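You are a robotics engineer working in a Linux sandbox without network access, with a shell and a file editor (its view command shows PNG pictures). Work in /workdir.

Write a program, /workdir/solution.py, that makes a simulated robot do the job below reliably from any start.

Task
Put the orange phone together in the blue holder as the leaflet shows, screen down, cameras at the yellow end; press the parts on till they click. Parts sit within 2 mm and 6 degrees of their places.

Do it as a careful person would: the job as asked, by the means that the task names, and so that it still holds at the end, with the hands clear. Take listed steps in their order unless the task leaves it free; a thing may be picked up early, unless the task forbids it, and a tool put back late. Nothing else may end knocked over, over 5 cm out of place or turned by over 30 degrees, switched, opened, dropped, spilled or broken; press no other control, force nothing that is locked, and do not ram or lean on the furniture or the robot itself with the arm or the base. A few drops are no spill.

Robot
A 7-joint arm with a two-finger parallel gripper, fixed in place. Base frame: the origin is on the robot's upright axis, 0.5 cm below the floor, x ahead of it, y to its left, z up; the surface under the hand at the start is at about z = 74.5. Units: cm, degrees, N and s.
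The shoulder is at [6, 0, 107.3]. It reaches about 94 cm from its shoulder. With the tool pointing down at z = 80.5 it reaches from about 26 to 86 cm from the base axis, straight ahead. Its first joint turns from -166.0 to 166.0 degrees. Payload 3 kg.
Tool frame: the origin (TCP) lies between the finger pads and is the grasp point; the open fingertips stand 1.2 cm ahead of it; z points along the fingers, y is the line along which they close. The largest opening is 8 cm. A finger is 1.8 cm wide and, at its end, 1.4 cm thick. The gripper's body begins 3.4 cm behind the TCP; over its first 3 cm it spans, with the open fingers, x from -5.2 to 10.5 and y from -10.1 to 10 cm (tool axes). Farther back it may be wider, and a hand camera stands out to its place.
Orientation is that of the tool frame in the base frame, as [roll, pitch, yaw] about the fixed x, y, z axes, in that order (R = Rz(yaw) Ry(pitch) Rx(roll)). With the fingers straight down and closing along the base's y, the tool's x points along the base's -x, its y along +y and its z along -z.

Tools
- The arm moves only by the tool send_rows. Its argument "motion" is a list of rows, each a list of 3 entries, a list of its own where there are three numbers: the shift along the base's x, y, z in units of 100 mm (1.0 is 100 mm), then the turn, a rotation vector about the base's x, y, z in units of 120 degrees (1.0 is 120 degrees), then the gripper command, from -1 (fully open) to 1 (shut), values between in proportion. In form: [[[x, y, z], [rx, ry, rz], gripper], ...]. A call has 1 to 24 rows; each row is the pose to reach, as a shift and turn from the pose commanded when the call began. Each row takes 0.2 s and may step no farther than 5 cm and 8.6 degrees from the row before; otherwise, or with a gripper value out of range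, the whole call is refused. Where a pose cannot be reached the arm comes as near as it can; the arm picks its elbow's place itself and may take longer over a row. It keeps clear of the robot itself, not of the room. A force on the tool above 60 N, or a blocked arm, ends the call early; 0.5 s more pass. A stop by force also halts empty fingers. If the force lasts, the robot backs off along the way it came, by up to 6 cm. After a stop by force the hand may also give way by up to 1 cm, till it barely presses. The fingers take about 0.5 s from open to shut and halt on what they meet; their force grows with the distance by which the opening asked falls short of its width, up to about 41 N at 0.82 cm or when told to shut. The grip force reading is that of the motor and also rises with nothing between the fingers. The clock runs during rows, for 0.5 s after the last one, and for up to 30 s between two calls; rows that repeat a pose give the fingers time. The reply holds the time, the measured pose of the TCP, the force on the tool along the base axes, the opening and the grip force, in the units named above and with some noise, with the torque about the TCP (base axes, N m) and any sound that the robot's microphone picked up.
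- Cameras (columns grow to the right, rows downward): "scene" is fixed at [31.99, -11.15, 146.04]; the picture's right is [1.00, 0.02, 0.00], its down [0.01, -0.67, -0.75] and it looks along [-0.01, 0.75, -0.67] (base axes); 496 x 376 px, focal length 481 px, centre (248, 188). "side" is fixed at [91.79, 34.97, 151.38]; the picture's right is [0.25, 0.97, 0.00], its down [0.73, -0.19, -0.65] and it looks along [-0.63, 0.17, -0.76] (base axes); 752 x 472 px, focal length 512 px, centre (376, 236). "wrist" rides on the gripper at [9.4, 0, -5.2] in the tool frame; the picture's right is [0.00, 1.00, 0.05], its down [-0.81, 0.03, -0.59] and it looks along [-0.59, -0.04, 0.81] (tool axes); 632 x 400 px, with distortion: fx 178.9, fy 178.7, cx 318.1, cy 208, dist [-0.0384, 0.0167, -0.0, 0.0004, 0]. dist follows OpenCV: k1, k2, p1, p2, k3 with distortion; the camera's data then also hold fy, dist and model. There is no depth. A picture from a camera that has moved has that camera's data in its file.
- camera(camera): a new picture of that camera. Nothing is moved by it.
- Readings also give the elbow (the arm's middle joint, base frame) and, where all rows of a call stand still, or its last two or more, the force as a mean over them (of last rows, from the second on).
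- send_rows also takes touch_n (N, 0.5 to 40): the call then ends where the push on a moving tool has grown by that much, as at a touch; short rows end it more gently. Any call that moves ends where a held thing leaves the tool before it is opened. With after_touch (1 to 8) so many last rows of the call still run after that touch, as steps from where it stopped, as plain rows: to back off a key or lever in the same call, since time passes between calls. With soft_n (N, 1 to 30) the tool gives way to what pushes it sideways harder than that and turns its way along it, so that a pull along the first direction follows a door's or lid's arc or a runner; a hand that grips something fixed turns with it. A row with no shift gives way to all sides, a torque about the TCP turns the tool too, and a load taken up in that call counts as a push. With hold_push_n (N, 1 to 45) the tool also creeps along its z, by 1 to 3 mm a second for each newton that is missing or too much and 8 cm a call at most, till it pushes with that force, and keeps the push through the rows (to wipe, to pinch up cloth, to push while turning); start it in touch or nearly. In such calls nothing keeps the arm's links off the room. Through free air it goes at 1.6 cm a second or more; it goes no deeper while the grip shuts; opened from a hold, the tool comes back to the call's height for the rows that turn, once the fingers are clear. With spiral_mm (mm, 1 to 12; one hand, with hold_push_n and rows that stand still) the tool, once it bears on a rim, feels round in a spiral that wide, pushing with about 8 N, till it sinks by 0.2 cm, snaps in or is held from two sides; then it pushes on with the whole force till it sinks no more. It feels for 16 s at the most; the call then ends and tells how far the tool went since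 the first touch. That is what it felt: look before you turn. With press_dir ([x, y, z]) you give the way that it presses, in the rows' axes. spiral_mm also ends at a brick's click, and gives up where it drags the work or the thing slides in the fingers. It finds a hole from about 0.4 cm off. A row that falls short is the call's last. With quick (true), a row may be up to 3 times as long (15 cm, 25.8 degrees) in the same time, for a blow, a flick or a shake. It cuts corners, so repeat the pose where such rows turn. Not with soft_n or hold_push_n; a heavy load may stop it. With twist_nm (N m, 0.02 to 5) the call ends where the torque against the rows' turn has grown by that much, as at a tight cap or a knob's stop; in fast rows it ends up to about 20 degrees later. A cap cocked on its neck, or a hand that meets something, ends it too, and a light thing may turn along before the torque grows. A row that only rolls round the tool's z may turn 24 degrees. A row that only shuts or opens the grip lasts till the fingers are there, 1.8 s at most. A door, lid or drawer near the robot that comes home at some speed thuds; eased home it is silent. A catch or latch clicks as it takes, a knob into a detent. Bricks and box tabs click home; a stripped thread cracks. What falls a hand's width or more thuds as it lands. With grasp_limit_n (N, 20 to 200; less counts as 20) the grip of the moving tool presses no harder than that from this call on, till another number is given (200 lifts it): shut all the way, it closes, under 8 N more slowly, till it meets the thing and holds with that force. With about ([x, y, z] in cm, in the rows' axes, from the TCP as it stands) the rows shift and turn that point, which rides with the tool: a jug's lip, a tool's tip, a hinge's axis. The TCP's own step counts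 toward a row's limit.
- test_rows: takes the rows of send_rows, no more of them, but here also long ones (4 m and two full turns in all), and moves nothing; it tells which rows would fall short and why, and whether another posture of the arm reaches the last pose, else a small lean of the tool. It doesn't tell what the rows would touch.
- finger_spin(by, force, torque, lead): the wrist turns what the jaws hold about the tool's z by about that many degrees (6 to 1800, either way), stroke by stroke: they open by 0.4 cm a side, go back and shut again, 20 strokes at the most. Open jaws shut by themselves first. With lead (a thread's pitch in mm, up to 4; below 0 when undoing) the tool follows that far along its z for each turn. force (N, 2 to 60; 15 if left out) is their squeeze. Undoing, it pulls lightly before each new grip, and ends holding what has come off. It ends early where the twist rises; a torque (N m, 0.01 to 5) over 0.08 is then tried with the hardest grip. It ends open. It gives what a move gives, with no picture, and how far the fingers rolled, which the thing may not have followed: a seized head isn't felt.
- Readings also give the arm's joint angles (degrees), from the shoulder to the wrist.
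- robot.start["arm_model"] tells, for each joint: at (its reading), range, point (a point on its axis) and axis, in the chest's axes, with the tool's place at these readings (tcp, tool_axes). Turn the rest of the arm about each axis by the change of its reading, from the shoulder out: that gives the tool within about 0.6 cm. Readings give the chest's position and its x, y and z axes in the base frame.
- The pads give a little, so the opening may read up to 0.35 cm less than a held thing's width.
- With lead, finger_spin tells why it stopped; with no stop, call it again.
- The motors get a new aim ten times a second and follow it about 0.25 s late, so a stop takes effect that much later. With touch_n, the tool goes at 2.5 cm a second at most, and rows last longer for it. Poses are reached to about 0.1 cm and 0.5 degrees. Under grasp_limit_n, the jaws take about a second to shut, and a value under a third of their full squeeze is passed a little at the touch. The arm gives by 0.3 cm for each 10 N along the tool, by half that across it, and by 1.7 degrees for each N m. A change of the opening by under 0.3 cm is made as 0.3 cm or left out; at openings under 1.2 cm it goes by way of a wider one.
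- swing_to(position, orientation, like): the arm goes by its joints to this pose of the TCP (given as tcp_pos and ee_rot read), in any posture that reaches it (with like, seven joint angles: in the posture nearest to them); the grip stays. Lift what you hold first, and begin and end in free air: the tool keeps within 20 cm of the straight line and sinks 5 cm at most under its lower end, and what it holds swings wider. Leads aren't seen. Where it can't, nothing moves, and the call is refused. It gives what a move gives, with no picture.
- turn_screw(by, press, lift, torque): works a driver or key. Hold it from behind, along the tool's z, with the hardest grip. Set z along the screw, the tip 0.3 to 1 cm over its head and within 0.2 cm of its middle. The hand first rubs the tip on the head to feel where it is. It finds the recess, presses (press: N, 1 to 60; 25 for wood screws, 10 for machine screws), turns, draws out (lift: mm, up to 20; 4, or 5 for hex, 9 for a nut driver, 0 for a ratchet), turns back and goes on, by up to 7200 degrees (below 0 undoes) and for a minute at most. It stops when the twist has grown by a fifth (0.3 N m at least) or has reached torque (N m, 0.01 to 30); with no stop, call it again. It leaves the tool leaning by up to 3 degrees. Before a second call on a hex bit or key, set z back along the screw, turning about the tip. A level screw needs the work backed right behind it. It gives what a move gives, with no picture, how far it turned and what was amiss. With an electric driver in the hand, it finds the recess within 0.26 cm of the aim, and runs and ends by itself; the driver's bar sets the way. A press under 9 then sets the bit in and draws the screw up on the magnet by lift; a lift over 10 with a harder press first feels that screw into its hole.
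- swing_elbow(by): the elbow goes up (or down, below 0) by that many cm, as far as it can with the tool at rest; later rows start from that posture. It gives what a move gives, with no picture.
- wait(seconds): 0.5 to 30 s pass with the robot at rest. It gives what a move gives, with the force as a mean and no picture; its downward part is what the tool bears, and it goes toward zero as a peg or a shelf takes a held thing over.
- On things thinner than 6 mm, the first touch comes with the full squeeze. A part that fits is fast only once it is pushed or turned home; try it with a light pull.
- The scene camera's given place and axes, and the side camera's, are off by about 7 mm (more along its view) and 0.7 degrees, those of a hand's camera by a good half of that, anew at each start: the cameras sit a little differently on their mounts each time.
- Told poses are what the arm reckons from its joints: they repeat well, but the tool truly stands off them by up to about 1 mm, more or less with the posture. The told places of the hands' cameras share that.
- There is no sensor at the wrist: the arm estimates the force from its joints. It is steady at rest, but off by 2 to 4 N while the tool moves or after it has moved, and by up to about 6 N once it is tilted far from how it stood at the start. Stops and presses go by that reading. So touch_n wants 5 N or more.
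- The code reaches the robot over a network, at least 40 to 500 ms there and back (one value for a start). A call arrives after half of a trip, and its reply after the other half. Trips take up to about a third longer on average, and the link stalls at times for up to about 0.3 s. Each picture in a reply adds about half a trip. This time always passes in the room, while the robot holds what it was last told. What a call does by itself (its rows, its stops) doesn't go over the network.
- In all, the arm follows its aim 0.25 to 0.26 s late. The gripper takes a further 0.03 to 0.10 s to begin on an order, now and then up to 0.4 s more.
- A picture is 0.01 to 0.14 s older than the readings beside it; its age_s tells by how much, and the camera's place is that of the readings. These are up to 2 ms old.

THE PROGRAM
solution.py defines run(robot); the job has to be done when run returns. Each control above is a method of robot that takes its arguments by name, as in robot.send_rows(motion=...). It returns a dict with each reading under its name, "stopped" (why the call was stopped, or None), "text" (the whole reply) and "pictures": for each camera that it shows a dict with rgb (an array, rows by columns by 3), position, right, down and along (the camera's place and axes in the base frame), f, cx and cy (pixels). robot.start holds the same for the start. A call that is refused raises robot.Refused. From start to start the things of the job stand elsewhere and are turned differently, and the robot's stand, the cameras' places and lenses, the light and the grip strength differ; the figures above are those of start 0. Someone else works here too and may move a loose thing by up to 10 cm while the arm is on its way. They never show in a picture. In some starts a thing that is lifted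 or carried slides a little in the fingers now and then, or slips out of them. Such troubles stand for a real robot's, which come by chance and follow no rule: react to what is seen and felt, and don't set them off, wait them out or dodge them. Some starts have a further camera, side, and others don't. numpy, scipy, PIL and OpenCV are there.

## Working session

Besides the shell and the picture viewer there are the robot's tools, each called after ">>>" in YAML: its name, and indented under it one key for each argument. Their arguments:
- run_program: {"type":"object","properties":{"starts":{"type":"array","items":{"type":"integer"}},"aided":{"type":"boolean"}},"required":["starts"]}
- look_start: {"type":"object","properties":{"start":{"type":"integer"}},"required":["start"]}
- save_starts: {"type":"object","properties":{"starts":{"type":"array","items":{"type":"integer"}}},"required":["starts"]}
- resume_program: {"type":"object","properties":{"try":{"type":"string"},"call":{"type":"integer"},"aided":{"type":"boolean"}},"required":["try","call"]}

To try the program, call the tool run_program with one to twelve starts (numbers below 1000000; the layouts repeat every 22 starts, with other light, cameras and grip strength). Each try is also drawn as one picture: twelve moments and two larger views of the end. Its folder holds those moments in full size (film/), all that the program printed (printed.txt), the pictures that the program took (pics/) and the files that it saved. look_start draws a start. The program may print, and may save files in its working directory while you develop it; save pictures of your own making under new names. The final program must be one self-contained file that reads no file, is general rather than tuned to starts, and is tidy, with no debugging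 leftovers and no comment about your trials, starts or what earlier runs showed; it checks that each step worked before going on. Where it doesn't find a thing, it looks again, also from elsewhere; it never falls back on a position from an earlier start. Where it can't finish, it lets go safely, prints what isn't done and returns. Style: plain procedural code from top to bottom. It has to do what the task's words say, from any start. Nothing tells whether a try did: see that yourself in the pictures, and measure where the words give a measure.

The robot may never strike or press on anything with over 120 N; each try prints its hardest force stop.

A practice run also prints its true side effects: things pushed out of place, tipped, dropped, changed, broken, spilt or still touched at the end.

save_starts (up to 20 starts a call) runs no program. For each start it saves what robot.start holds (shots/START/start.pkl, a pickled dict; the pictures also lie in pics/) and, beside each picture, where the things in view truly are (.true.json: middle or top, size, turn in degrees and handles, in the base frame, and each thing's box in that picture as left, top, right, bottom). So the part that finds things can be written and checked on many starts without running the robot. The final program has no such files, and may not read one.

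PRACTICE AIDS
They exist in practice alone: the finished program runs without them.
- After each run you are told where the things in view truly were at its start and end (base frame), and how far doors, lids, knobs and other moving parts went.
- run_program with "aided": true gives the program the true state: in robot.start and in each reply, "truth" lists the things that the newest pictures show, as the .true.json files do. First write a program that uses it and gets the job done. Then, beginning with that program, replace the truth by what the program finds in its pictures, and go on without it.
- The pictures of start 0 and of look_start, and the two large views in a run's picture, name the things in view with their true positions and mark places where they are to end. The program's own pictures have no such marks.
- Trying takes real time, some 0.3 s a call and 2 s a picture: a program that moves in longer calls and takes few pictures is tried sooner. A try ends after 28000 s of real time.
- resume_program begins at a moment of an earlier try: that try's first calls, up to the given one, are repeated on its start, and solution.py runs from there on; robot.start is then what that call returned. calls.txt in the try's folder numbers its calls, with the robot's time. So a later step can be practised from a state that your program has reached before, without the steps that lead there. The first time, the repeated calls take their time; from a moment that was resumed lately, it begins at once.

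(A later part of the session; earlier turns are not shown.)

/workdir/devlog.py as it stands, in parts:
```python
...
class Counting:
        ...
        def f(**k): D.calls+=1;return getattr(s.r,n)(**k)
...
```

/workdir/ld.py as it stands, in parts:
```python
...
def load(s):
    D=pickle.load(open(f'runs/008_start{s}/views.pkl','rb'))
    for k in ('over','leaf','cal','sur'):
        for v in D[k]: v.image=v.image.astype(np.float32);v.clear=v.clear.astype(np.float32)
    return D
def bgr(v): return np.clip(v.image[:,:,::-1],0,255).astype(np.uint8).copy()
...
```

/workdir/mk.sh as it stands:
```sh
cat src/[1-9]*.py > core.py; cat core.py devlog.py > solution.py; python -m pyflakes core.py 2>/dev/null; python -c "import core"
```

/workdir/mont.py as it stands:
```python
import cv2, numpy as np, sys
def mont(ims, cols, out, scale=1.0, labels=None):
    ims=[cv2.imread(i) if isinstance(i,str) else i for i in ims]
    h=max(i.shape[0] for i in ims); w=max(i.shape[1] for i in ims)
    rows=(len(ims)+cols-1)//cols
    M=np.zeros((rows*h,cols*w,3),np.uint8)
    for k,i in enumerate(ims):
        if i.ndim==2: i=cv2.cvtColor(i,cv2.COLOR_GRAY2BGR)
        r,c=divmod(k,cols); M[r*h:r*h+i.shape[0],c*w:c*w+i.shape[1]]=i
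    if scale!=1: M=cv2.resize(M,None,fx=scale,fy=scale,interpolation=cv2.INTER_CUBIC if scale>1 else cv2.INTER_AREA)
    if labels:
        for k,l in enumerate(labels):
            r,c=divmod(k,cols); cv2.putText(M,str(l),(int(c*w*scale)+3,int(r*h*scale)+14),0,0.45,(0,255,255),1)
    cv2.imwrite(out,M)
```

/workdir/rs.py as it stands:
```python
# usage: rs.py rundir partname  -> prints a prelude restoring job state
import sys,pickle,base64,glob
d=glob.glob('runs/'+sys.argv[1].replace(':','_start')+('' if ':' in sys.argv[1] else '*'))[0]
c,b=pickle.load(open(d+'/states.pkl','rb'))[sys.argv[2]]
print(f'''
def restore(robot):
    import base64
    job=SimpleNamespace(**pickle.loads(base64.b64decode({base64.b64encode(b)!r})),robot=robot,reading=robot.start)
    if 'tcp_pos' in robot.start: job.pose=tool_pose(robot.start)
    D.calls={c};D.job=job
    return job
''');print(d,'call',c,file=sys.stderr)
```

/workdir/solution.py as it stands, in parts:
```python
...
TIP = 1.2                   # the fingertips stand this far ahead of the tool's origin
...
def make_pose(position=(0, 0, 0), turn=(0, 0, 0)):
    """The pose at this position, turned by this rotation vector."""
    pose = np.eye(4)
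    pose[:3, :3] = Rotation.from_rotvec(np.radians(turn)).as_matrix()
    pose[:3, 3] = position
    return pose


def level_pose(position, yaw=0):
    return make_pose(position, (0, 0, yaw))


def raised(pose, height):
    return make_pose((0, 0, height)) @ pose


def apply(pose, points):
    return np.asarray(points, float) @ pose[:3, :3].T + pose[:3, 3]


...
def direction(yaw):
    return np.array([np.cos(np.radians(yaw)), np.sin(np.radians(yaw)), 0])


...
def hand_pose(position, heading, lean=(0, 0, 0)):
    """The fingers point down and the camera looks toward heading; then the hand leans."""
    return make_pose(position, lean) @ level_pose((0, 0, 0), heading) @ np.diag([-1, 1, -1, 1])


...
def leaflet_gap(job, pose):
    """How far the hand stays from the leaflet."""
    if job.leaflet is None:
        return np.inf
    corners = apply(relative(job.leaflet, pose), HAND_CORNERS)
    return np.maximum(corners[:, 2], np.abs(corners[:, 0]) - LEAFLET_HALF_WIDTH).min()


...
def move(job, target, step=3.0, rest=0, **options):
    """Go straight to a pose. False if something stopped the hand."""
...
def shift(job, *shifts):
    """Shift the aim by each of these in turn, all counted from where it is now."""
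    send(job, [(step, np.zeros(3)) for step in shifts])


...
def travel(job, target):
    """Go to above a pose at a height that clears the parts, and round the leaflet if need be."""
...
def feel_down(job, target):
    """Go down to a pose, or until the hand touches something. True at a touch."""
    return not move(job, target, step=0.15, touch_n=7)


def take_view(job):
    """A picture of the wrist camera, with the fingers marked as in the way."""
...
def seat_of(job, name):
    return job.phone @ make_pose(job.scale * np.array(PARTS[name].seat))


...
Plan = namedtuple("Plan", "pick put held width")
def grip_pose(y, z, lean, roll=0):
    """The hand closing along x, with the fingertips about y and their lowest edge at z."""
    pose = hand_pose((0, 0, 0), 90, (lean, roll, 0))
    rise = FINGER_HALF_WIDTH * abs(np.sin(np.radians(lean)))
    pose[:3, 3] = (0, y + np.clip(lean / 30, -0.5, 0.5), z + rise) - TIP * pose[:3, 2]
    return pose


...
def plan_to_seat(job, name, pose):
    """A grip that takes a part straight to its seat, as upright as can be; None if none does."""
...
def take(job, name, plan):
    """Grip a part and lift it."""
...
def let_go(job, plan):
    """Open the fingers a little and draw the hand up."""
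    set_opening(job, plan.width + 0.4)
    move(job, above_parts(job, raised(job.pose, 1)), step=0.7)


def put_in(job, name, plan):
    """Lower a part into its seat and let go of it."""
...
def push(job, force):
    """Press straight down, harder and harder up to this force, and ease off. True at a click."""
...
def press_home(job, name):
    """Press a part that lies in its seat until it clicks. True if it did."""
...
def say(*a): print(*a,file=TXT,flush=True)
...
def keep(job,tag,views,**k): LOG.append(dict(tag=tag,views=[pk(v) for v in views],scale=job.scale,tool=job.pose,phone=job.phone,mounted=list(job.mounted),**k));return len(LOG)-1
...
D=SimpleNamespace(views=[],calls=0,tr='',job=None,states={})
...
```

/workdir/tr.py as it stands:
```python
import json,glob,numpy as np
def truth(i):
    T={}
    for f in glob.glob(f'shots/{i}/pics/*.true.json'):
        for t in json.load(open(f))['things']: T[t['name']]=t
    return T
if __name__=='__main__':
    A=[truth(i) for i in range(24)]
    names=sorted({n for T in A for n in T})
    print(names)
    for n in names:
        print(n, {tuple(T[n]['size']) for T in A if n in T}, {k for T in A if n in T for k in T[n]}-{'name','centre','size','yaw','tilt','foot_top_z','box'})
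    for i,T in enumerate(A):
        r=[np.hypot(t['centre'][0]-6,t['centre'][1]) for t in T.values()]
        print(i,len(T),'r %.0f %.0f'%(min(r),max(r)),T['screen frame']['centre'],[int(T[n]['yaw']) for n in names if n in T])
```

View /workdir/v/a.png

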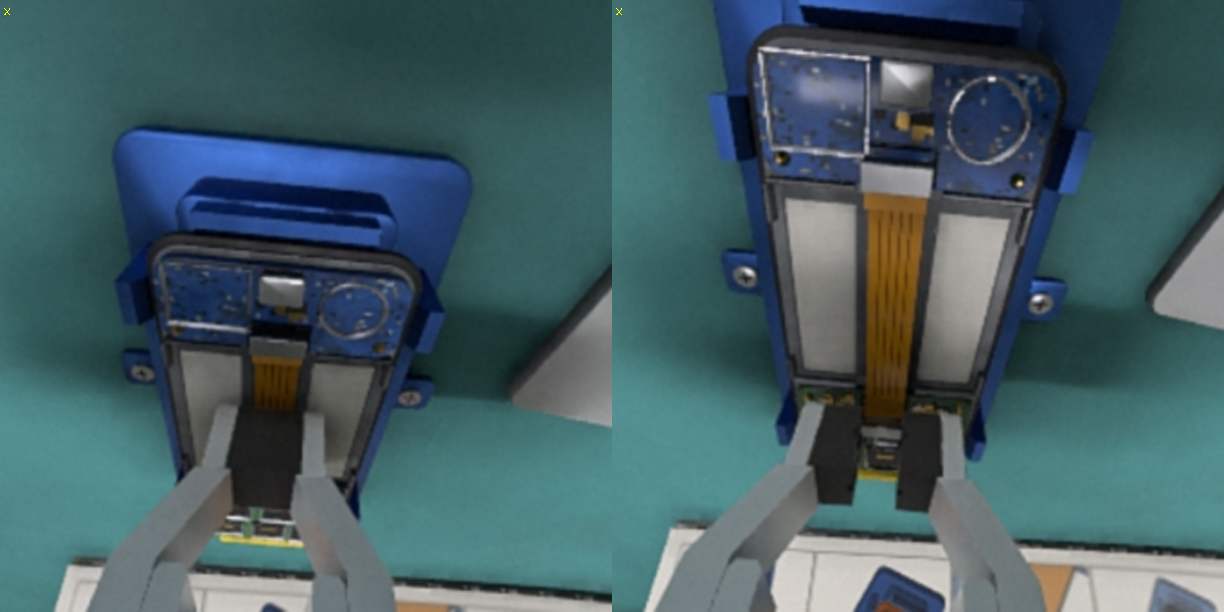

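```bash
cd /workdir && sh mk.sh && python rs.py 012 'flex strip' >> solution.py && cat >> solution.py <<'E'
def resume(robot):
    job=restore(robot);job.scale=.941;job.phone=level_pose((67.12,11.76,76.17),-91.0);n='flex strip';S=seat_of(job,n);job.clicks=0
    def go(pose,o):
        job.opening=o;D.z=pose[2,3];D.fp=pose
        travel(job,pose);move(job,raised(pose,.6),1,rest=1);feel_down(job,raised(pose,-.4));r=push(job,40)
        keep(job,'x',[take_view(job)],name=n,pose=S);move(job,raised(job.pose,3),1);return r
    pose=hand_pose((0,0,0),90,(0,8,0));c=apply(pose,[(0,1.4,TIP),(0,-1.4,TIP)]);pose[:3,3]=(0,0,.06)-c[c[:,2].argmin()]
    if go(S@pose,0): return
    pose=hand_pose((0,0,.7+TIP),180)
    go(S@pose,5.6)
E
```

```text
runs/012_start4 call 290
```

>>> resume_program:
  try: "012_start4"
  call: 406
  aided: true

```text
start 4: the program ran to its end; ended at 556 s after 31 calls; force stops 0; side effects: none; picture: runs/015_start4/film.png
truly, at the start (base frame, cm): screen frame middle [58.6, -2.4, 75.9], turned 82.0 degrees; orange flex strip middle [59.4, 31.1, 75.9], turned -105.0 degrees; green main board middle [53.7, 26.1, 75.7], turned 91.0 degrees; blue charge board middle [63.2, 24.5, 75.8], turned 82.0 degrees; black earpiece middle [54.8, 37.9, 75.8], turned 80.0 degrees; silver memory module middle [68.7, 47.2, 75.7], turned -97.0 degrees; copper heat spreader middle [57.0, 49.4, 75.7], turned 66.0 degrees; large black camera middle [60.4, 37.1, 75.8], turned 65.0 degrees; small gold camera middle [61.7, 42.4, 75.8], turned 80.0 degrees; round vibration motor middle [62.9, 48.3, 75.8], turned 91.0 degrees; white loudspeaker middle [66.7, 36.0, 75.8], turned 99.0 degrees; yellow-edged battery middle [53.5, -11.4, 75.8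], turned 60.0 degrees; charging coil middle [61.9, -12.1, 75.8], turned 87.0 degrees; orange back shell middle [54.5, -20.6, 75.9], turned 81.0 degrees; lens cover middle [67.4, 41.2, 75.8], turned 98.0 degrees; round fingerprint reader middle [55.8, 43.5, 75.7], turned -100.0 degrees
truly, at the end (base frame, cm): screen frame middle [67.0, 11.7, 76.5], turned -91.0 degrees; orange flex strip middle [66.0, 11.7, 76.8], turned -91.0 degrees; green main board middle [71.0, 11.7, 76.7], turned -91.0 degrees; blue charge board middle [62.0, 11.8, 76.8], turned -91.0 degrees; black earpiece middle [54.8, 37.9, 75.8], turned 80.0 degrees; silver memory module middle [68.7, 47.2, 75.7], turned -97.0 degrees; copper heat spreader middle [57.0, 49.4, 75.7], turned 66.0 degrees; large black camera middle [60.4, 37.1, 75.8], turned 65.0 degrees; small gold camera middle [61.7, 42.4, 75.8], turned 80.0 degrees; round vibration motor middle [62.9, 48.3, 75.8], turned 91.0 degrees; white loudspeaker middle [66.7, 36.0, 75.8], turned 99.0 degrees; yellow-edged battery middle [53.5, -11.4, 75.8], turned 60.0 degrees; charging coil middle [61.9, -12.1, 75.8], turned 87.0 degrees; orange back shell middle [54.5, -20.6, 75.9], turned 81.0 degrees; lens cover middle [67.4, 41.2, 75.8], turned 98.0 degrees; round fingerprint reader middle [55.8, 43.5, 75.7], turned -100.0 degrees
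```

```bash
cd /workdir && cat runs/015*/log.txt
```

```text
  push 304 lean 8 -0.1 |  6/-1:-0.6 10/-0:-0.9 13/1:-1.1 18/-1:-1.3 23/0:-1.4 26/1:-1.2 32/-1:-1.3 36/0:-1.4 39/1:-1.4 45/-1:-1.5 2/-2:-0.3 | xy 0.3 -0.0
  push 319 lean 0 -0.1 |  5/-1:-0.2 8/1:-0.3 13/-1:-0.4 18/-0:-0.5 22/-1:-0.5 28/-1:-0.6 31/-0:-0.7 34/2:-0.7 41/-1:-0.8 1/-1:0.0 | xy -0.2 -0.3
cpu 0.394670034
```

```bash
cd /workdir && sh mk.sh && python rs.py 012 'flex strip' >> solution.py && cat >> solution.py <<'E'
def resume(robot):
    job=restore(robot);job.scale=.941;job.phone=level_pose((67.12,11.76,76.17),-91.0);n='flex strip';S=seat_of(job,n);job.clicks=0
    def tru(): r=robot.camera(camera='scene');say([(t['name'],t['centre'],t['yaw'],t['tilt'],t['foot_top_z']) for t in r['truth'] if 'flex' in t['name'] or 'board' in t['name'] or 'frame' in t['name']])
    def go(pose,o,f=40,rub=0):
        job.opening=o;D.z=pose[2,3];D.fp=pose
        travel(job,pose);move(job,raised(pose,.6),1,rest=1);feel_down(job,raised(pose,-.4))
        if rub:
            D.tr='';shift(job,(0,0,-.6),(0,0,-1.2),(0,0,-1.2))
            for a in (0,180,180,0,90,270,270,90): shift(job,.3*direction(a),.6*direction(a),.6*direction(a))
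            say('rub',D.tr)
        else: push(job,f)
        keep(job,'x',[take_view(job)],name=n,pose=S);move(job,raised(job.pose,4),1);return job.clicks
    if go(job.phone@hand_pose((0,-5.35*.941,.7+TIP),90),3.): return
    if go(S@hand_pose((0,3.4,.7+TIP),90),0,rub=1): return
    tru()
    m='charge board';plan=plan_to_seat(job,m,raised(seat_of(job,m),.1));take(job,m,plan)
    D.tr='';D.z=job.pose[2,3]
    for k in range(4): shift(job,(0,0,.1),(0,0,.2))
    say('pull',D.tr);tru()
E
```

```text
runs/012_start4 call 290
```

>>> resume_program:
  try: "012_start4"
  call: 406
  aided: true

```text
start 4: the program ran to its end; ended at 567 s after 44 calls; force stops 0; side effects: ph port is still touched; picture: runs/016_start4/film.png
truly, at the start (base frame, cm): screen frame middle [58.6, -2.4, 75.9], turned 82.0 degrees; orange flex strip middle [59.4, 31.1, 75.9], turned -105.0 degrees; green main board middle [53.7, 26.1, 75.7], turned 91.0 degrees; blue charge board middle [63.2, 24.5, 75.8], turned 82.0 degrees; black earpiece middle [54.8, 37.9, 75.8], turned 80.0 degrees; silver memory module middle [68.7, 47.2, 75.7], turned -97.0 degrees; copper heat spreader middle [57.0, 49.4, 75.7], turned 66.0 degrees; large black camera middle [60.4, 37.1, 75.8], turned 65.0 degrees; small gold camera middle [61.7, 42.4, 75.8], turned 80.0 degrees; round vibration motor middle [62.9, 48.3, 75.8], turned 91.0 degrees; white loudspeaker middle [66.7, 36.0, 75.8], turned 99.0 degrees; yellow-edged battery middle [53.5, -11.4, 75.8], turned 60.0 degrees; charging coil middle [61.9, -12.1, 75.8], turned 87.0 degrees; orange back shell middle [54.5, -20.6, 75.9], turned 81.0 degrees; lens cover middle [67.4, 41.2, 75.8], turned 98.0 degrees; round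 fingerprint reader middle [55.8, 43.5, 75.7], turned -100.0 degrees
truly, at the end (base frame, cm): screen frame middle [67.1, 11.8, 77.3], turned -91.0 degrees; orange flex strip middle [66.0, 11.8, 77.7], turned -91.0 degrees; green main board middle [71.1, 11.7, 77.5], turned -91.0 degrees; blue charge board middle [62.0, 11.9, 77.6], turned -91.0 degrees; black earpiece middle [54.8, 37.9, 75.8], turned 80.0 degrees; silver memory module middle [68.7, 47.2, 75.7], turned -97.0 degrees; copper heat spreader middle [57.0, 49.4, 75.7], turned 66.0 degrees; large black camera middle [60.4, 37.1, 75.8], turned 65.0 degrees; small gold camera middle [61.7, 42.4, 75.8], turned 80.0 degrees; round vibration motor middle [62.9, 48.3, 75.8], turned 91.0 degrees; white loudspeaker middle [66.7, 36.0, 75.8], turned 99.0 degrees; yellow-edged battery middle [53.5, -11.4, 75.8], turned 60.0 degrees; charging coil middle [61.9, -12.1, 75.8], turned 87.0 degrees; orange back shell middle [54.5, -20.6, 75.9], turned 81.0 degrees; lens cover middle [67.4, 41.2, 75.8], turned 98.0 degrees; round fingerprint reader middle [55.8, 43.5, 75.7], turned -100.0 degrees
```

```bash
cd /workdir && cat runs/016*/log.txt
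```

```text
  push 302 lean 0 1.1 |  8/-1:0.9 11/1:0.8 15/-1:0.7 21/-2:0.6 26/-3:0.4 30/-2:0.4 35/-1:0.3 40/-1:0.3 3/-2:1.1 | xy 0.4 -0.1
rub  24/-10:-0.5 32/-27:0.0 24/-11:-0.5 19/2:-0.5 23/-9:-0.5 24/-12:-0.6 24/-10:-0.5 23/-7:-0.5 24/-9:-0.3
[('screen frame', [67.1, 11.8, 76.5], -91.0, 0, [76.1, 76.9]), ('orange flex strip', [66.0, 11.8, 76.8], -91.0, 0, [76.5, 77.2]), ('green main board', [71.1, 11.7, 76.7], -91.0, 0, [76.5, 76.8]), ('blue charge board', [62.0, 11.9, 76.8], -91.0, 0, [76.5, 77.0])]
  take 329 off -0.3 0.4 -0.1 open 4.99/5.08 lean 0 wrist -13
pull  -1/-0:2.1 -2/-1:4.2 -1/1:6.3 -0/2:8.6
[('screen frame', [67.1, 11.8, 77.3], -91.0, 0, [76.9, 77.7]), ('orange flex strip', [66.0, 11.8, 77.7], -91.0, 0, [77.3, 78.0]), ('green main board', [71.1, 11.7, 77.5], -91.0, 0, [77.3, 77.7]), ('blue charge board', [62.0, 11.9, 77.6], -91.0, 0, [77.3, 77.9])]
cpu 0.394597755
```

```bash
cd /workdir && sh mk.sh && python rs.py 012 'flex strip' >> solution.py && cat >> solution.py <<'E'
def resume(robot):
    job=restore(robot);job.scale=.941;job.phone=level_pose((67.12,11.76,76.17),-91.0);n='flex strip';S=seat_of(job,n);job.clicks=0
    def tru(): r=robot.camera(camera='scene');say([(t['name'],t['centre'],t['yaw'],t['tilt'],t['foot_top_z']) for t in r['truth'] if 'flex' in t['name'] or 'frame' in t['name']])
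    def go(pose,o,f=40):
        job.opening=o;D.z=pose[2,3];D.fp=pose
        travel(job,pose);move(job,raised(pose,.6),1,rest=1);feel_down(job,raised(pose,-.4));push(job,f)
        keep(job,'x',[take_view(job)],name=n,pose=S);move(job,raised(job.pose,4),1);return job.clicks
    plan=plan_to_seat(job,n,S);take(job,n,plan)
    D.tr='';D.z=job.pose[2,3];D.fp=job.pose
    for k in range(4): shift(job,(0,0,.1),(0,0,.3))
    say('pull',D.tr);tru()
    move(job,raised(plan.put,5),1);move(job,raised(plan.put,.4),1,rest=1);D.tr=''
    for k in range(10): shift(job,(0,0,-.03),(0,0,-.06))
    say('down',D.tr);push(job,40);tru();let_go(job,plan)
    if job.clicks: return
    plan=plan._replace(pick=S@level_pose((0,0,0),180)@np.linalg.inv(plan.held));job.leaflet=job.leaflet@make_pose((0,0,-1))
    say(leaflet_gap(job,plan.pick))
    take(job,n,plan);travel(job,plan.put);put_in(job,n,plan);tru()
    press_home(job,n);tru()
E
```

```text
runs/012_start4 call 290
```

>>> resume_program:
  try: "012_start4"
  call: 406
  aided: true

```text
start 4: the program ran to its end; ended at 647 s after 118 calls; force stops 0; side effects: the hand isn't clear of ph flex; picture: runs/017_start4/film.png
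truly, at the start (base frame, cm): screen frame middle [58.6, -2.4, 75.9], turned 82.0 degrees; orange flex strip middle [59.4, 31.1, 75.9], turned -105.0 degrees; green main board middle [53.7, 26.1, 75.7], turned 91.0 degrees; blue charge board middle [63.2, 24.5, 75.8], turned 82.0 degrees; black earpiece middle [54.8, 37.9, 75.8], turned 80.0 degrees; silver memory module middle [68.7, 47.2, 75.7], turned -97.0 degrees; copper heat spreader middle [57.0, 49.4, 75.7], turned 66.0 degrees; large black camera middle [60.4, 37.1, 75.8], turned 65.0 degrees; small gold camera middle [61.7, 42.4, 75.8], turned 80.0 degrees; round vibration motor middle [62.9, 48.3, 75.8], turned 91.0 degrees; white loudspeaker middle [66.7, 36.0, 75.8], turned 99.0 degrees; yellow-edged battery middle [53.5, -11.4, 75.8], turned 60.0 degrees; charging coil middle [61.9, -12.1, 75.8], turned 87.0 degrees; orange back shell middle [54.5, -20.6, 75.9], turned 81.0 degrees; lens cover middle [67.4, 41.2, 75.8], turned 98.0 degrees; round fingerprint reader middle [55.8, 43.5, 75.7], turned -100.0 degrees
truly, at the end (base frame, cm): screen frame middle [67.1, 11.8, 76.5], turned -91.0 degrees; orange flex strip middle [66.0, 11.8, 76.8], turned 89.0 degrees; green main board middle [71.1, 11.7, 76.7], turned -91.0 degrees; blue charge board middle [62.0, 11.9, 76.8], turned -91.0 degrees; black earpiece middle [54.8, 37.9, 75.8], turned 80.0 degrees; silver memory module middle [68.7, 47.2, 75.7], turned -97.0 degrees; copper heat spreader middle [57.0, 49.4, 75.7], turned 66.0 degrees; large black camera middle [60.4, 37.1, 75.8], turned 65.0 degrees; small gold camera middle [61.7, 42.4, 75.8], turned 80.0 degrees; round vibration motor middle [62.9, 48.3, 75.8], turned 91.0 degrees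; white loudspeaker middle [66.7, 36.0, 75.8], turned 99.0 degrees; yellow-edged battery middle [53.5, -11.4, 75.8], turned 60.0 degrees; charging coil middle [61.9, -12.1, 75.8], turned 87.0 degrees; orange back shell middle [54.5, -20.6, 75.9], turned 81.0 degrees; lens cover middle [67.4, 41.2, 75.8], turned 98.0 degrees; round fingerprint reader middle [55.8, 43.5, 75.7], turned -100.0 degrees
```

```bash
cd /workdir && cat runs/017*/log.txt
```

```text
  take 305 off 0.6 -0.2 0.2 open 1.03/1.04 lean 0 wrist -11
pull  -1/-2:2.0 -0/-1:5.3 0/-0:8.6 -2/-1:10.9
[('screen frame', [67.1, 11.7, 76.5], -91.0, 0, [76.1, 76.9]), ('orange flex strip', [66.0, 11.7, 77.9], -91.0, 0, [77.6, 78.3])]
down  -0/-1:3.8 0/-1:2.7 0/-1:2.9 1/-1:1.7 0/0:0.8 0/0:1.0 2/0:0.4 3/0:0.4 3/0:0.3 5/-0:0.1
  push 332 lean 0 0.1 |  9/1:0.1 14/-1:0.1 18/-1:0.1 24/-2:0.0 24/1:0.0 33/-1:0.0 34/-1:0.0 35/0:-0.3 43/-1:-0.4 6/-3:-0.1 | xy -0.6 -0.2
[('screen frame', [67.1, 11.8, 76.5], -91.0, 0, [76.1, 76.9]), ('orange flex strip', [66.1, 11.8, 76.9], -91.0, 2, [76.5, 77.4])]
  letgo 333 -0.5 0.6 0.1 [-2.5, -0.3, 5.6]
11.907230494872028
  take 346 off -0.1 -0.6 -0.0 open 1.03/1.04 lean 0 wrist 167
  letgo 368 -0.1 0.6 0.3 [-0.6, 0.7, 7.0]
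[('screen frame', [67.1, 11.7, 76.5], -91.0, 0, [76.1, 76.9]), ('orange flex strip', [66.0, 11.8, 76.8], 89.0, 0, [76.5, 77.2])]
  push 391 lean 0 -0.0 |  8/-2:-0.1 14/-2:-0.1 17/-1:-0.2 21/-2:-0.2 23/-2:-0.4 28/-2:-0.5 33/-2:-0.5 36/-1:-0.5 38/2:-0.5 42/-1:-0.6 51/-2:-0.6 6/-2:0.1 | xy -0.8 -0.9
  push 406 lean 0 -0.2 |  9/-1:-0.3 12/-1:-0.4 18/-1:-0.5 22/-2:-0.6 26/-1:-0.7 32/-1:-0.9 35/0:-0.9 41/-3:-1.0 45/-2:-1.0 50/-2:-1.1 2/-1:-0.2 | xy 0.1 0.2
[('screen frame', [67.1, 11.8, 76.5], -91.0, 0, [76.1, 76.9]), ('orange flex strip', [66.0, 11.8, 76.8], 89.0, 0, [76.5, 77.2])]
cpu 0.511952074
```

```bash
cd /workdir && for r in 009 010 011; do echo == $r; sed 's/stops so far: 1, the hardest at 60 N//g' runs/${r}_start23/printed.txt | cut -c1-420 | head -24; done
```

```text
== 009
screen frame fit 0.86 off [ 1.2 -0.7  4.8] open 5.96 / 6.07 43.0
  in hand 0.81 [-0.19 -0.29  0.18] [-0.6  1.7  0.4] 5.96 
  touch True [ 0.2  0.5 -0.2] [-0.4, -0.5, 2.3] stopped in row 13: the force on the tool changed by as much as was asked; the commanded pose now lies on the row's line, as far along as the tool got
  push  [3,1|0.0,0.0] [6,1|-1.0,-0.1] [8,3|-1.0,-0.3] [9,4|-1.0,-0.4] [13,4|-1.1,-0.5]
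  rel [0.6, -0.9, 1.8] 
  seated 0.83 [-0.004  0.082 -0.18 ] [-1.1 -1.2 -0. ] abs [65.413 21.795 75.318] -88.87
charge board fit 0.81 off [0.4 0.6 0.2] open 5.38 / 5.46 42.8
  in hand 0.75 [-0.28  1.03  0.06] [ 0.2  0.1 -0.1] 5.38 
  touch True [1. 0. 2.] [0.1, -0.8, 0.5] stopped in row 12: the force on the tool changed by as much as was asked; the commanded pose now lies on the row's line, as far along as the tool got
  push  [4,0|0.0,-0.6] [6,0|-0.1,-0.6] [7,2|-0.2,-0.9] [12,1|-0.3,-0.9] [13,4|-0.3,-1.0] [17,2|-0.4,-1.1] [19,4|-0.3,-1.4] [22,6|-0.4,-1.5] [24,5|-0.4,-1.5] [28,7|-0.5,-1.6] [30,6|-0.5,-1.6] [33,8|-0.5,-1.6] [34,9|-0.6,-1.6] [36,8|-0.6,-1.6]
  rel [0.1, -0.8, 1.0] 
  seated 0.71 [ 0.015 -5.475  0.593] [ 0.6 -0.9 -0.5] abs [59.873 21.671 75.918] -89.38
main board fit 0.77 off [-0.5 -0.  -0. ] open 5.38 / 5.46 43.1
  in hand 0.85 [0.19 0.82 0.03] [ 0.9 -0.8 -0.5] 5.38 
  touch True [ 0.1 -0.1  5.5] [-0.3, -0.4, 1.7] stopped in row 9: the force on the tool changed by as much as was asked; the commanded pose now lies on the row's line, as far along as the tool got
  push  [5,1|-0.1,-0.1] [6,1|-0.1,-0.1] [8,2|-0.1,-0.6] [12,2|-0.2,-0.9] [7,2|-0.8,-1.5] [6,4|-4.9,-2.4]heard: snap [10,4|-4.9,-2.4] [11,5|-5.0,-2.5] [13,5|-5.0,-2.5] [16,4|-5.0,-2.5] [21,5|-5.0,-2.5] [21,4|-5.1,-2.5] [26,6|-5.1,-2.5] [25,6|-5.1,-2.5] [29,9|-5.0,-2.6] [30,8|-5.0,-2.6] [32,12|-5.0,-2.6] [34,12|-5.0,-2.7] [38,12|-5.0,-2.7]
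  rel [-0.6, -0.1, 1.7] 
  seated 0.73 [-0.027  4.175  0.606] [-0.2 -0.3 -0.3] abs [69.636 21.906 75.931] -89.16
== 010
  ptouch charge board True [0.1 0.2 0.4] stopped in row 10: T
  push  [5,-2|-0.1,0.1] [6,-1|-0.1,-0.5] [7,0|-0.2,-0.4] [11,0|-0.2,-0.4] [13,1|0.0,-0.6] [17,1|-0.1,-0.9] [18,1|-0.1,-0.9] [22,3|-0.4,-1.1] [23,5|-0.9,-1.5] [1,-1|-1.0,-1.3]heard: snap |  | stopped in row 2: the force on the tool passed its limit at 60 N (the readings are from after the stop); the commanded pose is now the measured one
  seated 0.73 [-0.089 -5.348  0.389] [1.  1.8 0.3] abs [60.    21.779 75.712] -88.55
flex strip fit 0.72 off [-0.1  0.9  0.2] open 1.12 / 1.21 43.3
  in hand 0.78 [ 0.47 -0.55  0.84] [-2.5  1.5  1.1] 1.12 
  touch True [-0.7  0.2  1.3] [0.5, 0.1, 0.9]  | stopped in row 13: T
  push  [4,0|-0.3,-0.3] [5,1|-0.8,-0.4] [6,1|-1.2,-0.4] [8,2|-1.3,-0.7] [8,2|-1.4,-1.2] [15,-0|-1.5,-1.3] [15,1|-1.6,-1.5] [21,1|-1.6,-1.7] [20,1|-1.7,-1.7] [20,4|-1.9,-2.1] [24,3|-2.3,-2.3] [26,4|-2.3,-2.6]
  rel [0.3, 0.3, 0.2] 
  seated 0.74 [ 0.087 -1.319  0.728] [-1.1  1.  -0.2] abs [64.08  21.681 76.055] -89.05
  ptouch flex strip True [ 1.1  0.2 -1.4]  | stopped in row 11: T
  push  [5,0|-0.2,-0.8] [6,1|-0.3,-0.9] [8,3|-0.8,-1.0] [11,3|-0.8,-1.0] [12,4|-0.8,-1.1] [15,4|-0.9,-1.1] [17,6|-0.9,-1.1] [18,7|-0.9,-1.3] [22,7|-1.0,-1.4] [23,6|-1.0,-1.4] [26,8|-1.0,-1.4] [28,7|-1.1,-1.5] [30,11|-1.3,-1.2]heard: snap | 
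  ptouch flex strip True [-0.3 -0.3 -2.3]  | stopped in row 10: T
  push  [4,-1|0.0,0.0] [7,1|-0.1,-0.1] [9,3|-0.1,-0.2] [12,2|-0.1,-0.2] [14,3|-0.1,-0.2] [18,4|-0.2,-0.3] [19,4|-0.2,-0.3] [23,5|-0.3,-0.4] [24,5|-0.3,-0.4] [28,5|-0.4,-0.5] [30,7|-0.4,-0.5] [31,7|-0.4,-0.5] [35,8|-0.5,-0.4] [38,9|-0.6,-0.4] [40,8|-0.6,-0.4]
  seated 0.74 [ 0.027 -1.265  0.465] [-0.6 -1.1  0.2] abs [64.134 21.742 75.788] -88.69
earpiece fit 0.91 off [-0.3  0.1  0.5] open 1.39 / 1.52 43.7
  in hand 1.00 [ 0.04  0.59 -0.07] [-0.8  0.2 -0.2] 1.39 
  touch True [ 0.4  0.1 -0.4] [-1.2, 0.7, 1.7] heard: snap |  | stopped in row 13: T
  push  [2,2|-0.5,-0.8] [4,3|-0.6,-0.8] [7,4|-0.7,-0.9] [8,5|-0.7,-0.9] [10,6|-0.8,-0.9] [13,4|-0.8,-0.9] [14,7|-0.9,-1.0] [18,5|-0.9,-1.0] [18,8|-1.0,-1.1] [22,6|-1.0,-1.0] [23,9|-1.0,-0.9] [26,10|-1.0,-1.0]
  rel [1.6, 0.3, 0.9] 
  seated 0.69 [1.687 1.151 0.199] [-3.3  0.5  1. ] abs [70.825 20.216 76.133] -88.19
  ptouch earpiece True [-0.7  0.5 -0.2]  | stopped in row 10: T
  push  [4,-2|-0.1,0.2] [5,1|-0.2,0.1] [7,0|-0.3,-0.0] [10,1|-0.3,-0.2] [11,1|-0.4,-0.4] [14,1|-0.5,-0.5] [15,2|-0.5,-0.5] [18,2|-0.6,-0.7] [20,3|-0.6,-0.7] [23,4|-0.7,-0.8] [23,8|-0.7,-0.9] [27,6|-0.7,-0.9] [28,9|-0.8,-1.0] [29,9|-0.8,-1.0] [33,9|-0.8,-1.0] [34,9|-0.4,-1.0] [38,10|-0.3,-1.2] [40,9|-0.4,-1.5] [42,9|-0.4,-1.5]
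  seated 0.60 [1.764 1.216 0.183] [-5.8 -8.6 -0. ] abs [70.893 20.139 76.116] -88.74
memory module fit 0.82 off [ 0.1 -0.2  0.7] open 1.49 / 1.62 43.5
== 011
small camera fit 0.76 off [ 0.4 -0.3  1. ] open 0.84 / 1.11 43.4
  in hand 0.00 [0. 0. 0.] [-0.  0. -0.] 0.0 stopped in row 2: the held thing left the tool; the commanded pose is now the measured one
  touch True [0.1 0.5 0. ] [-0.6, -0.1, 1.9] stopped in row 13: T
  push  [5,-2|-0.2,0.0] [6,2|-0.2,-0.1] [8,3|-0.4,-0.1] [10,3|-0.5,-0.2] [11,5|-0.5,-0.3] [14,4|-1.1,-0.6] [14,4|-1.2,-0.6] [19,4|-1.3,-0.6] [18,6|-1.5,-0.7] [20,9|-1.5,-0.8] [21,8|-1.6,-0.8] [23,11|-1.6,-0.8] [28,9|-1.5,-0.8]
  rel [0.3, -0.6, 1.1] 
  seated 0.12 [-0.213  1.322  0.462] [-0.   0.  -3.3] abs [70.963 22.132 76.308] -92.15
  ptouch small camera False [-0.2 -0.  -3.5] 
  push  [3,-1|-0.1,0.1] [5,1|-0.2,-0.3] [8,1|-0.4,-0.3] [9,3|-0.4,-0.5] [11,3|-0.5,-0.6] [13,5|-0.8,-0.8] [15,4|-0.9,-0.8] [18,6|-0.8,-0.9] [19,5|-0.8,-1.2] [22,5|-0.9,-1.4] [24,5|-1.0,-1.5] [28,5|-1.1,-1.7] [28,6|-1.0,-2.0] [30,7|-1.1,-2.3] [34,5|-1.3,-2.4] [36,4|-1.6,-3.1] [40,6|-1.7,-3.1] [41,5|-1.7,-3.1]
  seated 0.14 [-0.234  1.488  0.441] [ 0.   0.  -1.1] abs [71.131 22.157 76.286] -89.97
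large camera fit 0.62 off [ 0.3  0.5 -0.1] open 1.19 / 1.32 43.1
  in hand 0.54 [-1.06  1.86  0.03] [-0.7  4.3 -0.7] 1.19 
  touch True [0.9 0.7 0.9] [0.2, -0.6, 1.9] stopped in row 12: T
  push  [4,2|-0.1,-0.6] [6,2|0.0,-0.9] [7,3|-0.1,-1.3] [11,2|-0.3,-1.5] [12,4|-0.6,-1.6] [15,4|-0.7,-1.6] [16,7|-0.7,-1.9] [20,6|-0.8,-1.8] [21,7|-0.8,-1.9] [23,8|-0.9,-1.9] [26,8|-0.9,-2.0]
  rel [-0.1, -0.5, 2.1] 
  seated 0.60 [-1.747  1.199  0.227] [-0.   0.2  1. ] abs [70.809 23.681 76.07 ] -87.91
  ptouch large camera True [0.7 0.1 1.6] stopped in row 10: T
  push  [5,1|0.0,-0.6] [6,1|-0.1,-0.8] [9,2|-0.2,-0.9] [10,3|-0.3,-1.1] [12,2|-0.3,-1.0] [15,3|-0.5,-1.1] [16,5|-0.7,-1.3] [19,4|-0.9,-1.2] [17,9|-1.4,-1.0]heard: snap
  seated 0.69 [-1.694  1.189  0.147] [ 0.1 -0.   1.2] abs [70.799 23.627 75.988] -87.66
loudspeaker fit 0.91 off [ 0.1 -0.3 -0.3] open 1.3 / 1.42 43.2
  in hand 0.74 [-0.2   0.04  0.02] [ 0.1  0.7 -0.1] 1.3 
  touch True [-0.2  0.5  0.6] [-0.6, -0.4, 2.7] stopped in row 13: T
  push  [5,-1|-0.2,0.2] [8,-0|-0.3,-0.3] [10,-0|-0.4,-0.3]heard: snap
  rel [-0.9, -1.1, 1.4] heard: snap
  seated 0.86 [ 1.54  -0.328  0.245] [-0.  -0.1  0.1] abs [59.619 20.135 76.088] -88.77
```

```bash
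cd /workdir && tail -3 runs/010_start23/calls.txt; head -3 runs/010_start23/calls.txt; grep -n camera runs/010_start23/calls.txt | tail -32 | tr '\n' ' '; python - <<'E'
from ld import *
D=load(19)
v=D['leaf'][1]
print(D.keys())
im=bgr(v);cv2.imwrite('v/a.png',cv2.resize(im[0:260,100:560],None,fx=3,fy=3,interpolation=cv2.INTER_CUBIC))
E
```

```text
387 471.0 s send_rows
388 472.0 s send_rows
389 472.1 s camera
1 3.4 s send_rows
2 3.5 s camera
3 6.8 s send_rows
164:164 197.9 s camera 179:179 214.9 s camera 184:184 220.4 s camera 188:188 225.6 s camera 207:207 249.3 s camera 229:229 273.6 s camera 234:234 278.2 s camera 238:238 283.4 s camera 242:242 288.7 s camera 246:246 294.2 s camera 253:253 302.7 s camera 257:257 308.2 s camera 272:272 325.4 s camera 277:277 331.2 s camera 281:281 336.5 s camera 306:306 365.8 s camera 311:311 370.6 s camera 315:315 375.9 s camera 319:319 381.9 s camera 323:323 387.4 s camera 330:330 395.4 s camera 334:334 401.1 s camera 346:346 415.1 s camera 351:351 420.8 s camera 355:355 426.0 s camera 359:359 432.3 s camera 363:363 437.8 s camera 370:370 445.8 s camera 373:373 450.6 s camera 380:380 459.7 s camera 385:385 466.8 s camera 389:389 472.1 s camera dict_keys(['over', 'leaf', 'P', 'cal', 'sur', 'surpos'])
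```

View /workdir/v/a.png

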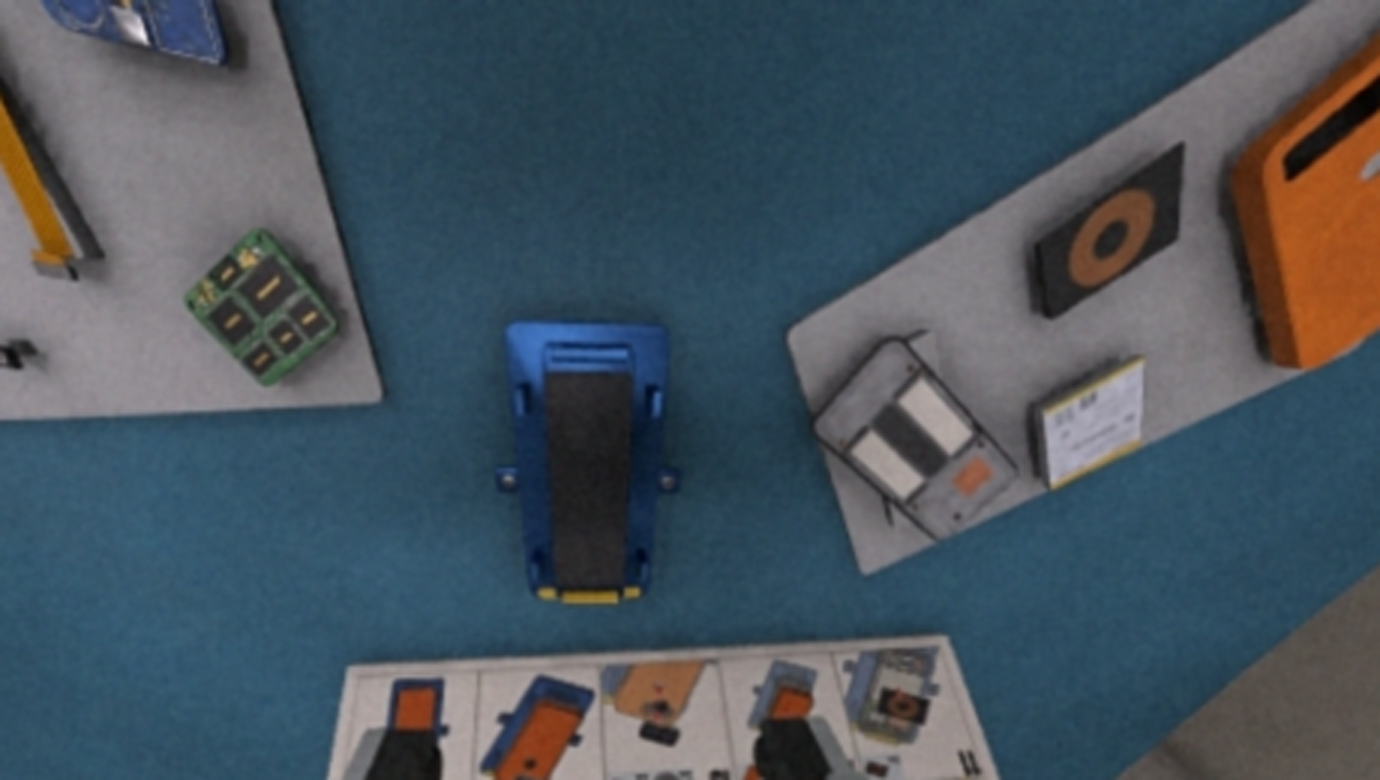

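```bash
cd /workdir && sh mk.sh && python rs.py 012 'flex strip' >> solution.py && cat >> solution.py <<'E'
def resume(robot):
    job=restore(robot);job.scale=1.012;job.leaflet=None;job.phone=level_pose((65.40,21.78,75.33),-88.8);job.holder=job.phone;job.clear_height=78.2;n='flex strip';S=seat_of(job,n);job.clicks=0
    def tru(): r=robot.camera(camera='scene');say([(t['name'],t['centre'],t['yaw'],t['tilt'],t['foot_top_z']) for t in r['truth'] if 'flex' in t['name'] or 'frame' in t['name'] or 'board' in t['name']])
    tru()
    g=grip_pose(-3.55,.46,0);plan=Plan(S@g,S@g,np.linalg.inv(g),1.2);take(job,n,plan)
    D.tr='';D.z=job.pose[2,3];D.fp=job.pose
    for k in range(4): shift(job,(0,0,.1),(0,0,.2))
    say('pull',D.tr);tru()
    feel_down(job,plan.pick);let_go(job,plan)
E
ls runs/00[3-7]*/pics | head -80
```

```text
runs/003_start4/pics:
000_scene.json
000_scene.png
000_side.json
000_side.png
000_wrist.json
000_wrist.png

runs/004_start4/pics:
000_scene.json
000_scene.png
000_side.json
000_side.png
000_wrist.json
000_wrist.png
002_wrist.json
002_wrist.png
004_wrist.json
004_wrist.png
007_wrist.json
007_wrist.png
009_wrist.json
009_wrist.png
011_wrist.json
011_wrist.png
013_wrist.json
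013_wrist.png
016_wrist.json
016_wrist.png
018_wrist.json
018_wrist.png
020_wrist.json
020_wrist.png
023_wrist.json
023_wrist.png
025_wrist.json
025_wrist.png
027_wrist.json
027_wrist.png
029_wrist.json
029_wrist.png
032_wrist.json
032_wrist.png
034_wrist.json
034_wrist.png
036_wrist.json
036_wrist.png

runs/005_start23/pics:
000_scene.json
000_scene.png
000_side.json
000_side.png
000_wrist.json
000_wrist.png
004_wrist.json
004_wrist.png
006_wrist.json
006_wrist.png
008_wrist.json
008_wrist.png
010_wrist.json
010_wrist.png
013_wrist.json
013_wrist.png
015_wrist.json
015_wrist.png
017_wrist.json
017_wrist.png
020_wrist.json
020_wrist.png
022_wrist.json
022_wrist.png
024_wrist.json
024_wrist.png
027_wrist.json
027_wrist.png
029_wrist.json
029_wrist.png
031_wrist.jsonruns/012_start4 call 290
```

>>> resume_program:
  try: "010_start23"
  call: 238
  aided: true

```text
start 23: the program ran to its end; ended at 309 s after 22 calls; force stops 1, the hardest at 60 N; side effects: the hand isn't clear of ph flex; picture: runs/018_start23/film.png
truly, at the start (base frame, cm): screen frame middle [64.8, 5.9, 75.2], turned -82.0 degrees; orange flex strip middle [51.4, 39.6, 75.1], turned 99.0 degrees; green main board middle [47.6, 32.5, 75.0], turned -108.0 degrees; blue charge board middle [57.1, 34.7, 75.1], turned 101.0 degrees; black earpiece middle [44.8, 43.7, 75.0], turned 99.0 degrees; silver memory module middle [43.9, 48.9, 75.0], turned 99.0 degrees; copper heat spreader middle [43.1, 53.9, 74.9], turned -81.0 degrees; large black camera middle [54.8, 56.2, 75.1], turned 111.0 degrees; small gold camera middle [49.7, 49.9, 75.1], turned 99.0 degrees; round vibration motor middle [48.8, 55.1, 75.0], turned 99.0 degrees; white loudspeaker middle [56.4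, 45.6, 75.0], turned 99.0 degrees; yellow-edged battery middle [62.0, -6.1, 75.1], turned 98.0 degrees; charging coil middle [71.3, -5.4, 75.0], turned -71.0 degrees; orange back shell middle [67.3, -15.5, 75.2], turned -79.0 degrees; lens cover middle [55.5, 51.4, 75.0], turned 116.0 degrees; round fingerprint reader middle [50.7, 44.7, 75.0], turned -75.0 degrees
truly, at the end (base frame, cm): screen frame middle [65.3, 21.8, 75.8], turned -89.0 degrees; orange flex strip middle [64.2, 21.8, 76.2], turned 91.0 degrees; green main board middle [69.6, 21.9, 76.0], turned -89.0 degrees; blue charge board middle [59.9, 21.7, 76.1], turned -89.0 degrees; black earpiece middle [44.8, 43.7, 75.0], turned 99.0 degrees; silver memory module middle [43.9, 48.9, 75.0], turned 99.0 degrees; copper heat spreader middle [43.1, 53.9, 74.9], turned -81.0 degrees; large black camera middle [54.8, 56.2, 75.1], turned 111.0 degrees; small gold camera middle [49.7, 49.9, 75.1], turned 99.0 degrees; round vibration motor middle [48.8, 55.1, 75.0], turned 99.0 degrees; white loudspeaker middle [56.4, 45.6, 75.0], turned 99.0 degrees; yellow-edged battery middle [62.0, -6.1, 75.1], turned 98.0 degrees; charging coil middle [71.3, -5.4, 75.0], turned -71.0 degrees; orange back shell middle [67.3, -15.5, 75.2], turned -79.0 degrees; lens cover middle [55.5, 51.4, 75.0], turned 116.0 degrees; round fingerprint reader middle [50.7, 44.7, 75.0], turned -75.0 degrees
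```

```bash
cd /workdir && cat runs/018*/log.txt
```

```text
[('screen frame', [65.3, 21.8, 75.8], -89.0, 0, [75.4, 76.3]), ('orange flex strip', [64.2, 21.7, 76.2], 91.0, 0, [75.8, 76.6]), ('green main board', [69.6, 21.9, 76.0], -89.0, 0, [75.8, 76.2]), ('blue charge board', [59.9, 21.7, 76.1], -89.0, 0, [75.8, 76.4])]
  take 304 off 0.3 0.6 0.7 open 1.12/1.20 lean 0 wrist -20
pull  7/-0:0.0 2/3:0.0 -1/3:0.7 1/-1:3.5
[('screen frame', [65.3, 21.8, 75.8], -89.0, 0, [75.4, 76.3]), ('orange flex strip', [64.0, 21.6, 76.6], 91.0, 1, [76.2, 77.0]), ('green main board', [69.6, 21.9, 76.0], -89.0, 0, [75.8, 76.2]), ('blue charge board', [59.9, 21.7, 76.1], -89.0, 0, [75.8, 76.4])]
  letgo 310 -0.1 -0.3 3.4 [0.7, 0.6, 1.2]
cpu 0.43557571
```

```bash
cd /workdir && python - <<'E'
import cv2,glob
from mont import mont
F=sorted(glob.glob('runs/004_start4/pics/*wrist.png'))[1:]+sorted(glob.glob('runs/005_start23/pics/*wrist.png'))[1:9]
mont([cv2.imread(f) for f in F],4,'v/a.png',0.5,[f[5:8]+f[-14:-10] for f in F])
E
```

```text
(no output)
```

View /workdir/v/a.png

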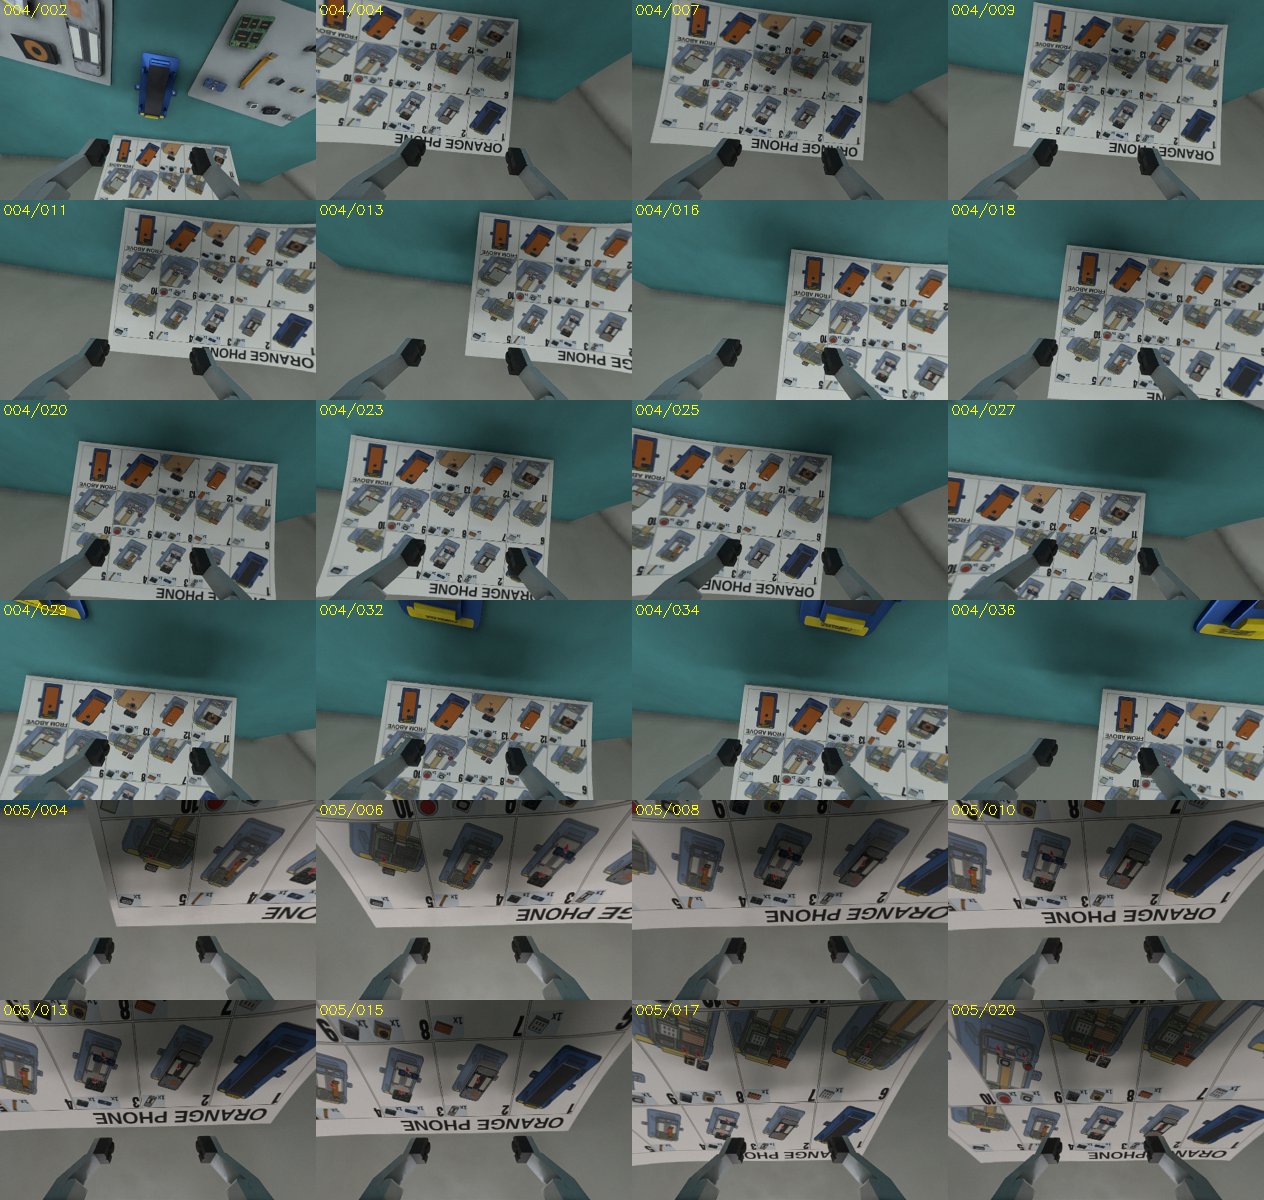

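```bash
cd /workdir && sh mk.sh && python rs.py 012 'flex strip' >> solution.py && cat >> solution.py <<'E'
def resume(robot):
    job=restore(robot);job.scale=1.012;job.leaflet=None;job.phone=level_pose((65.33,21.78,75.40),-88.8);job.holder=job.phone;job.clear_height=78.2;n='main board';S=seat_of(job,n);job.clicks=0
    def tru(): r=robot.camera(camera='scene');say([(t['name'],t['centre'],t['yaw'],t['tilt'],t['foot_top_z']) for t in r['truth'] if 'flex' in t['name'] or 'frame' in t['name'] or 'board' in t['name']])
    tru()
    plan=plan_to_seat(job,n,S);take(job,n,plan)
    D.tr='';D.z=job.pose[2,3];D.fp=job.pose
    for k in range(4): shift(job,(0,0,.1),(0,0,.2))
    say('pull',D.tr);tru()
    feel_down(job,plan.pick);let_go(job,plan)
E
```

```text
runs/012_start4 call 290
```

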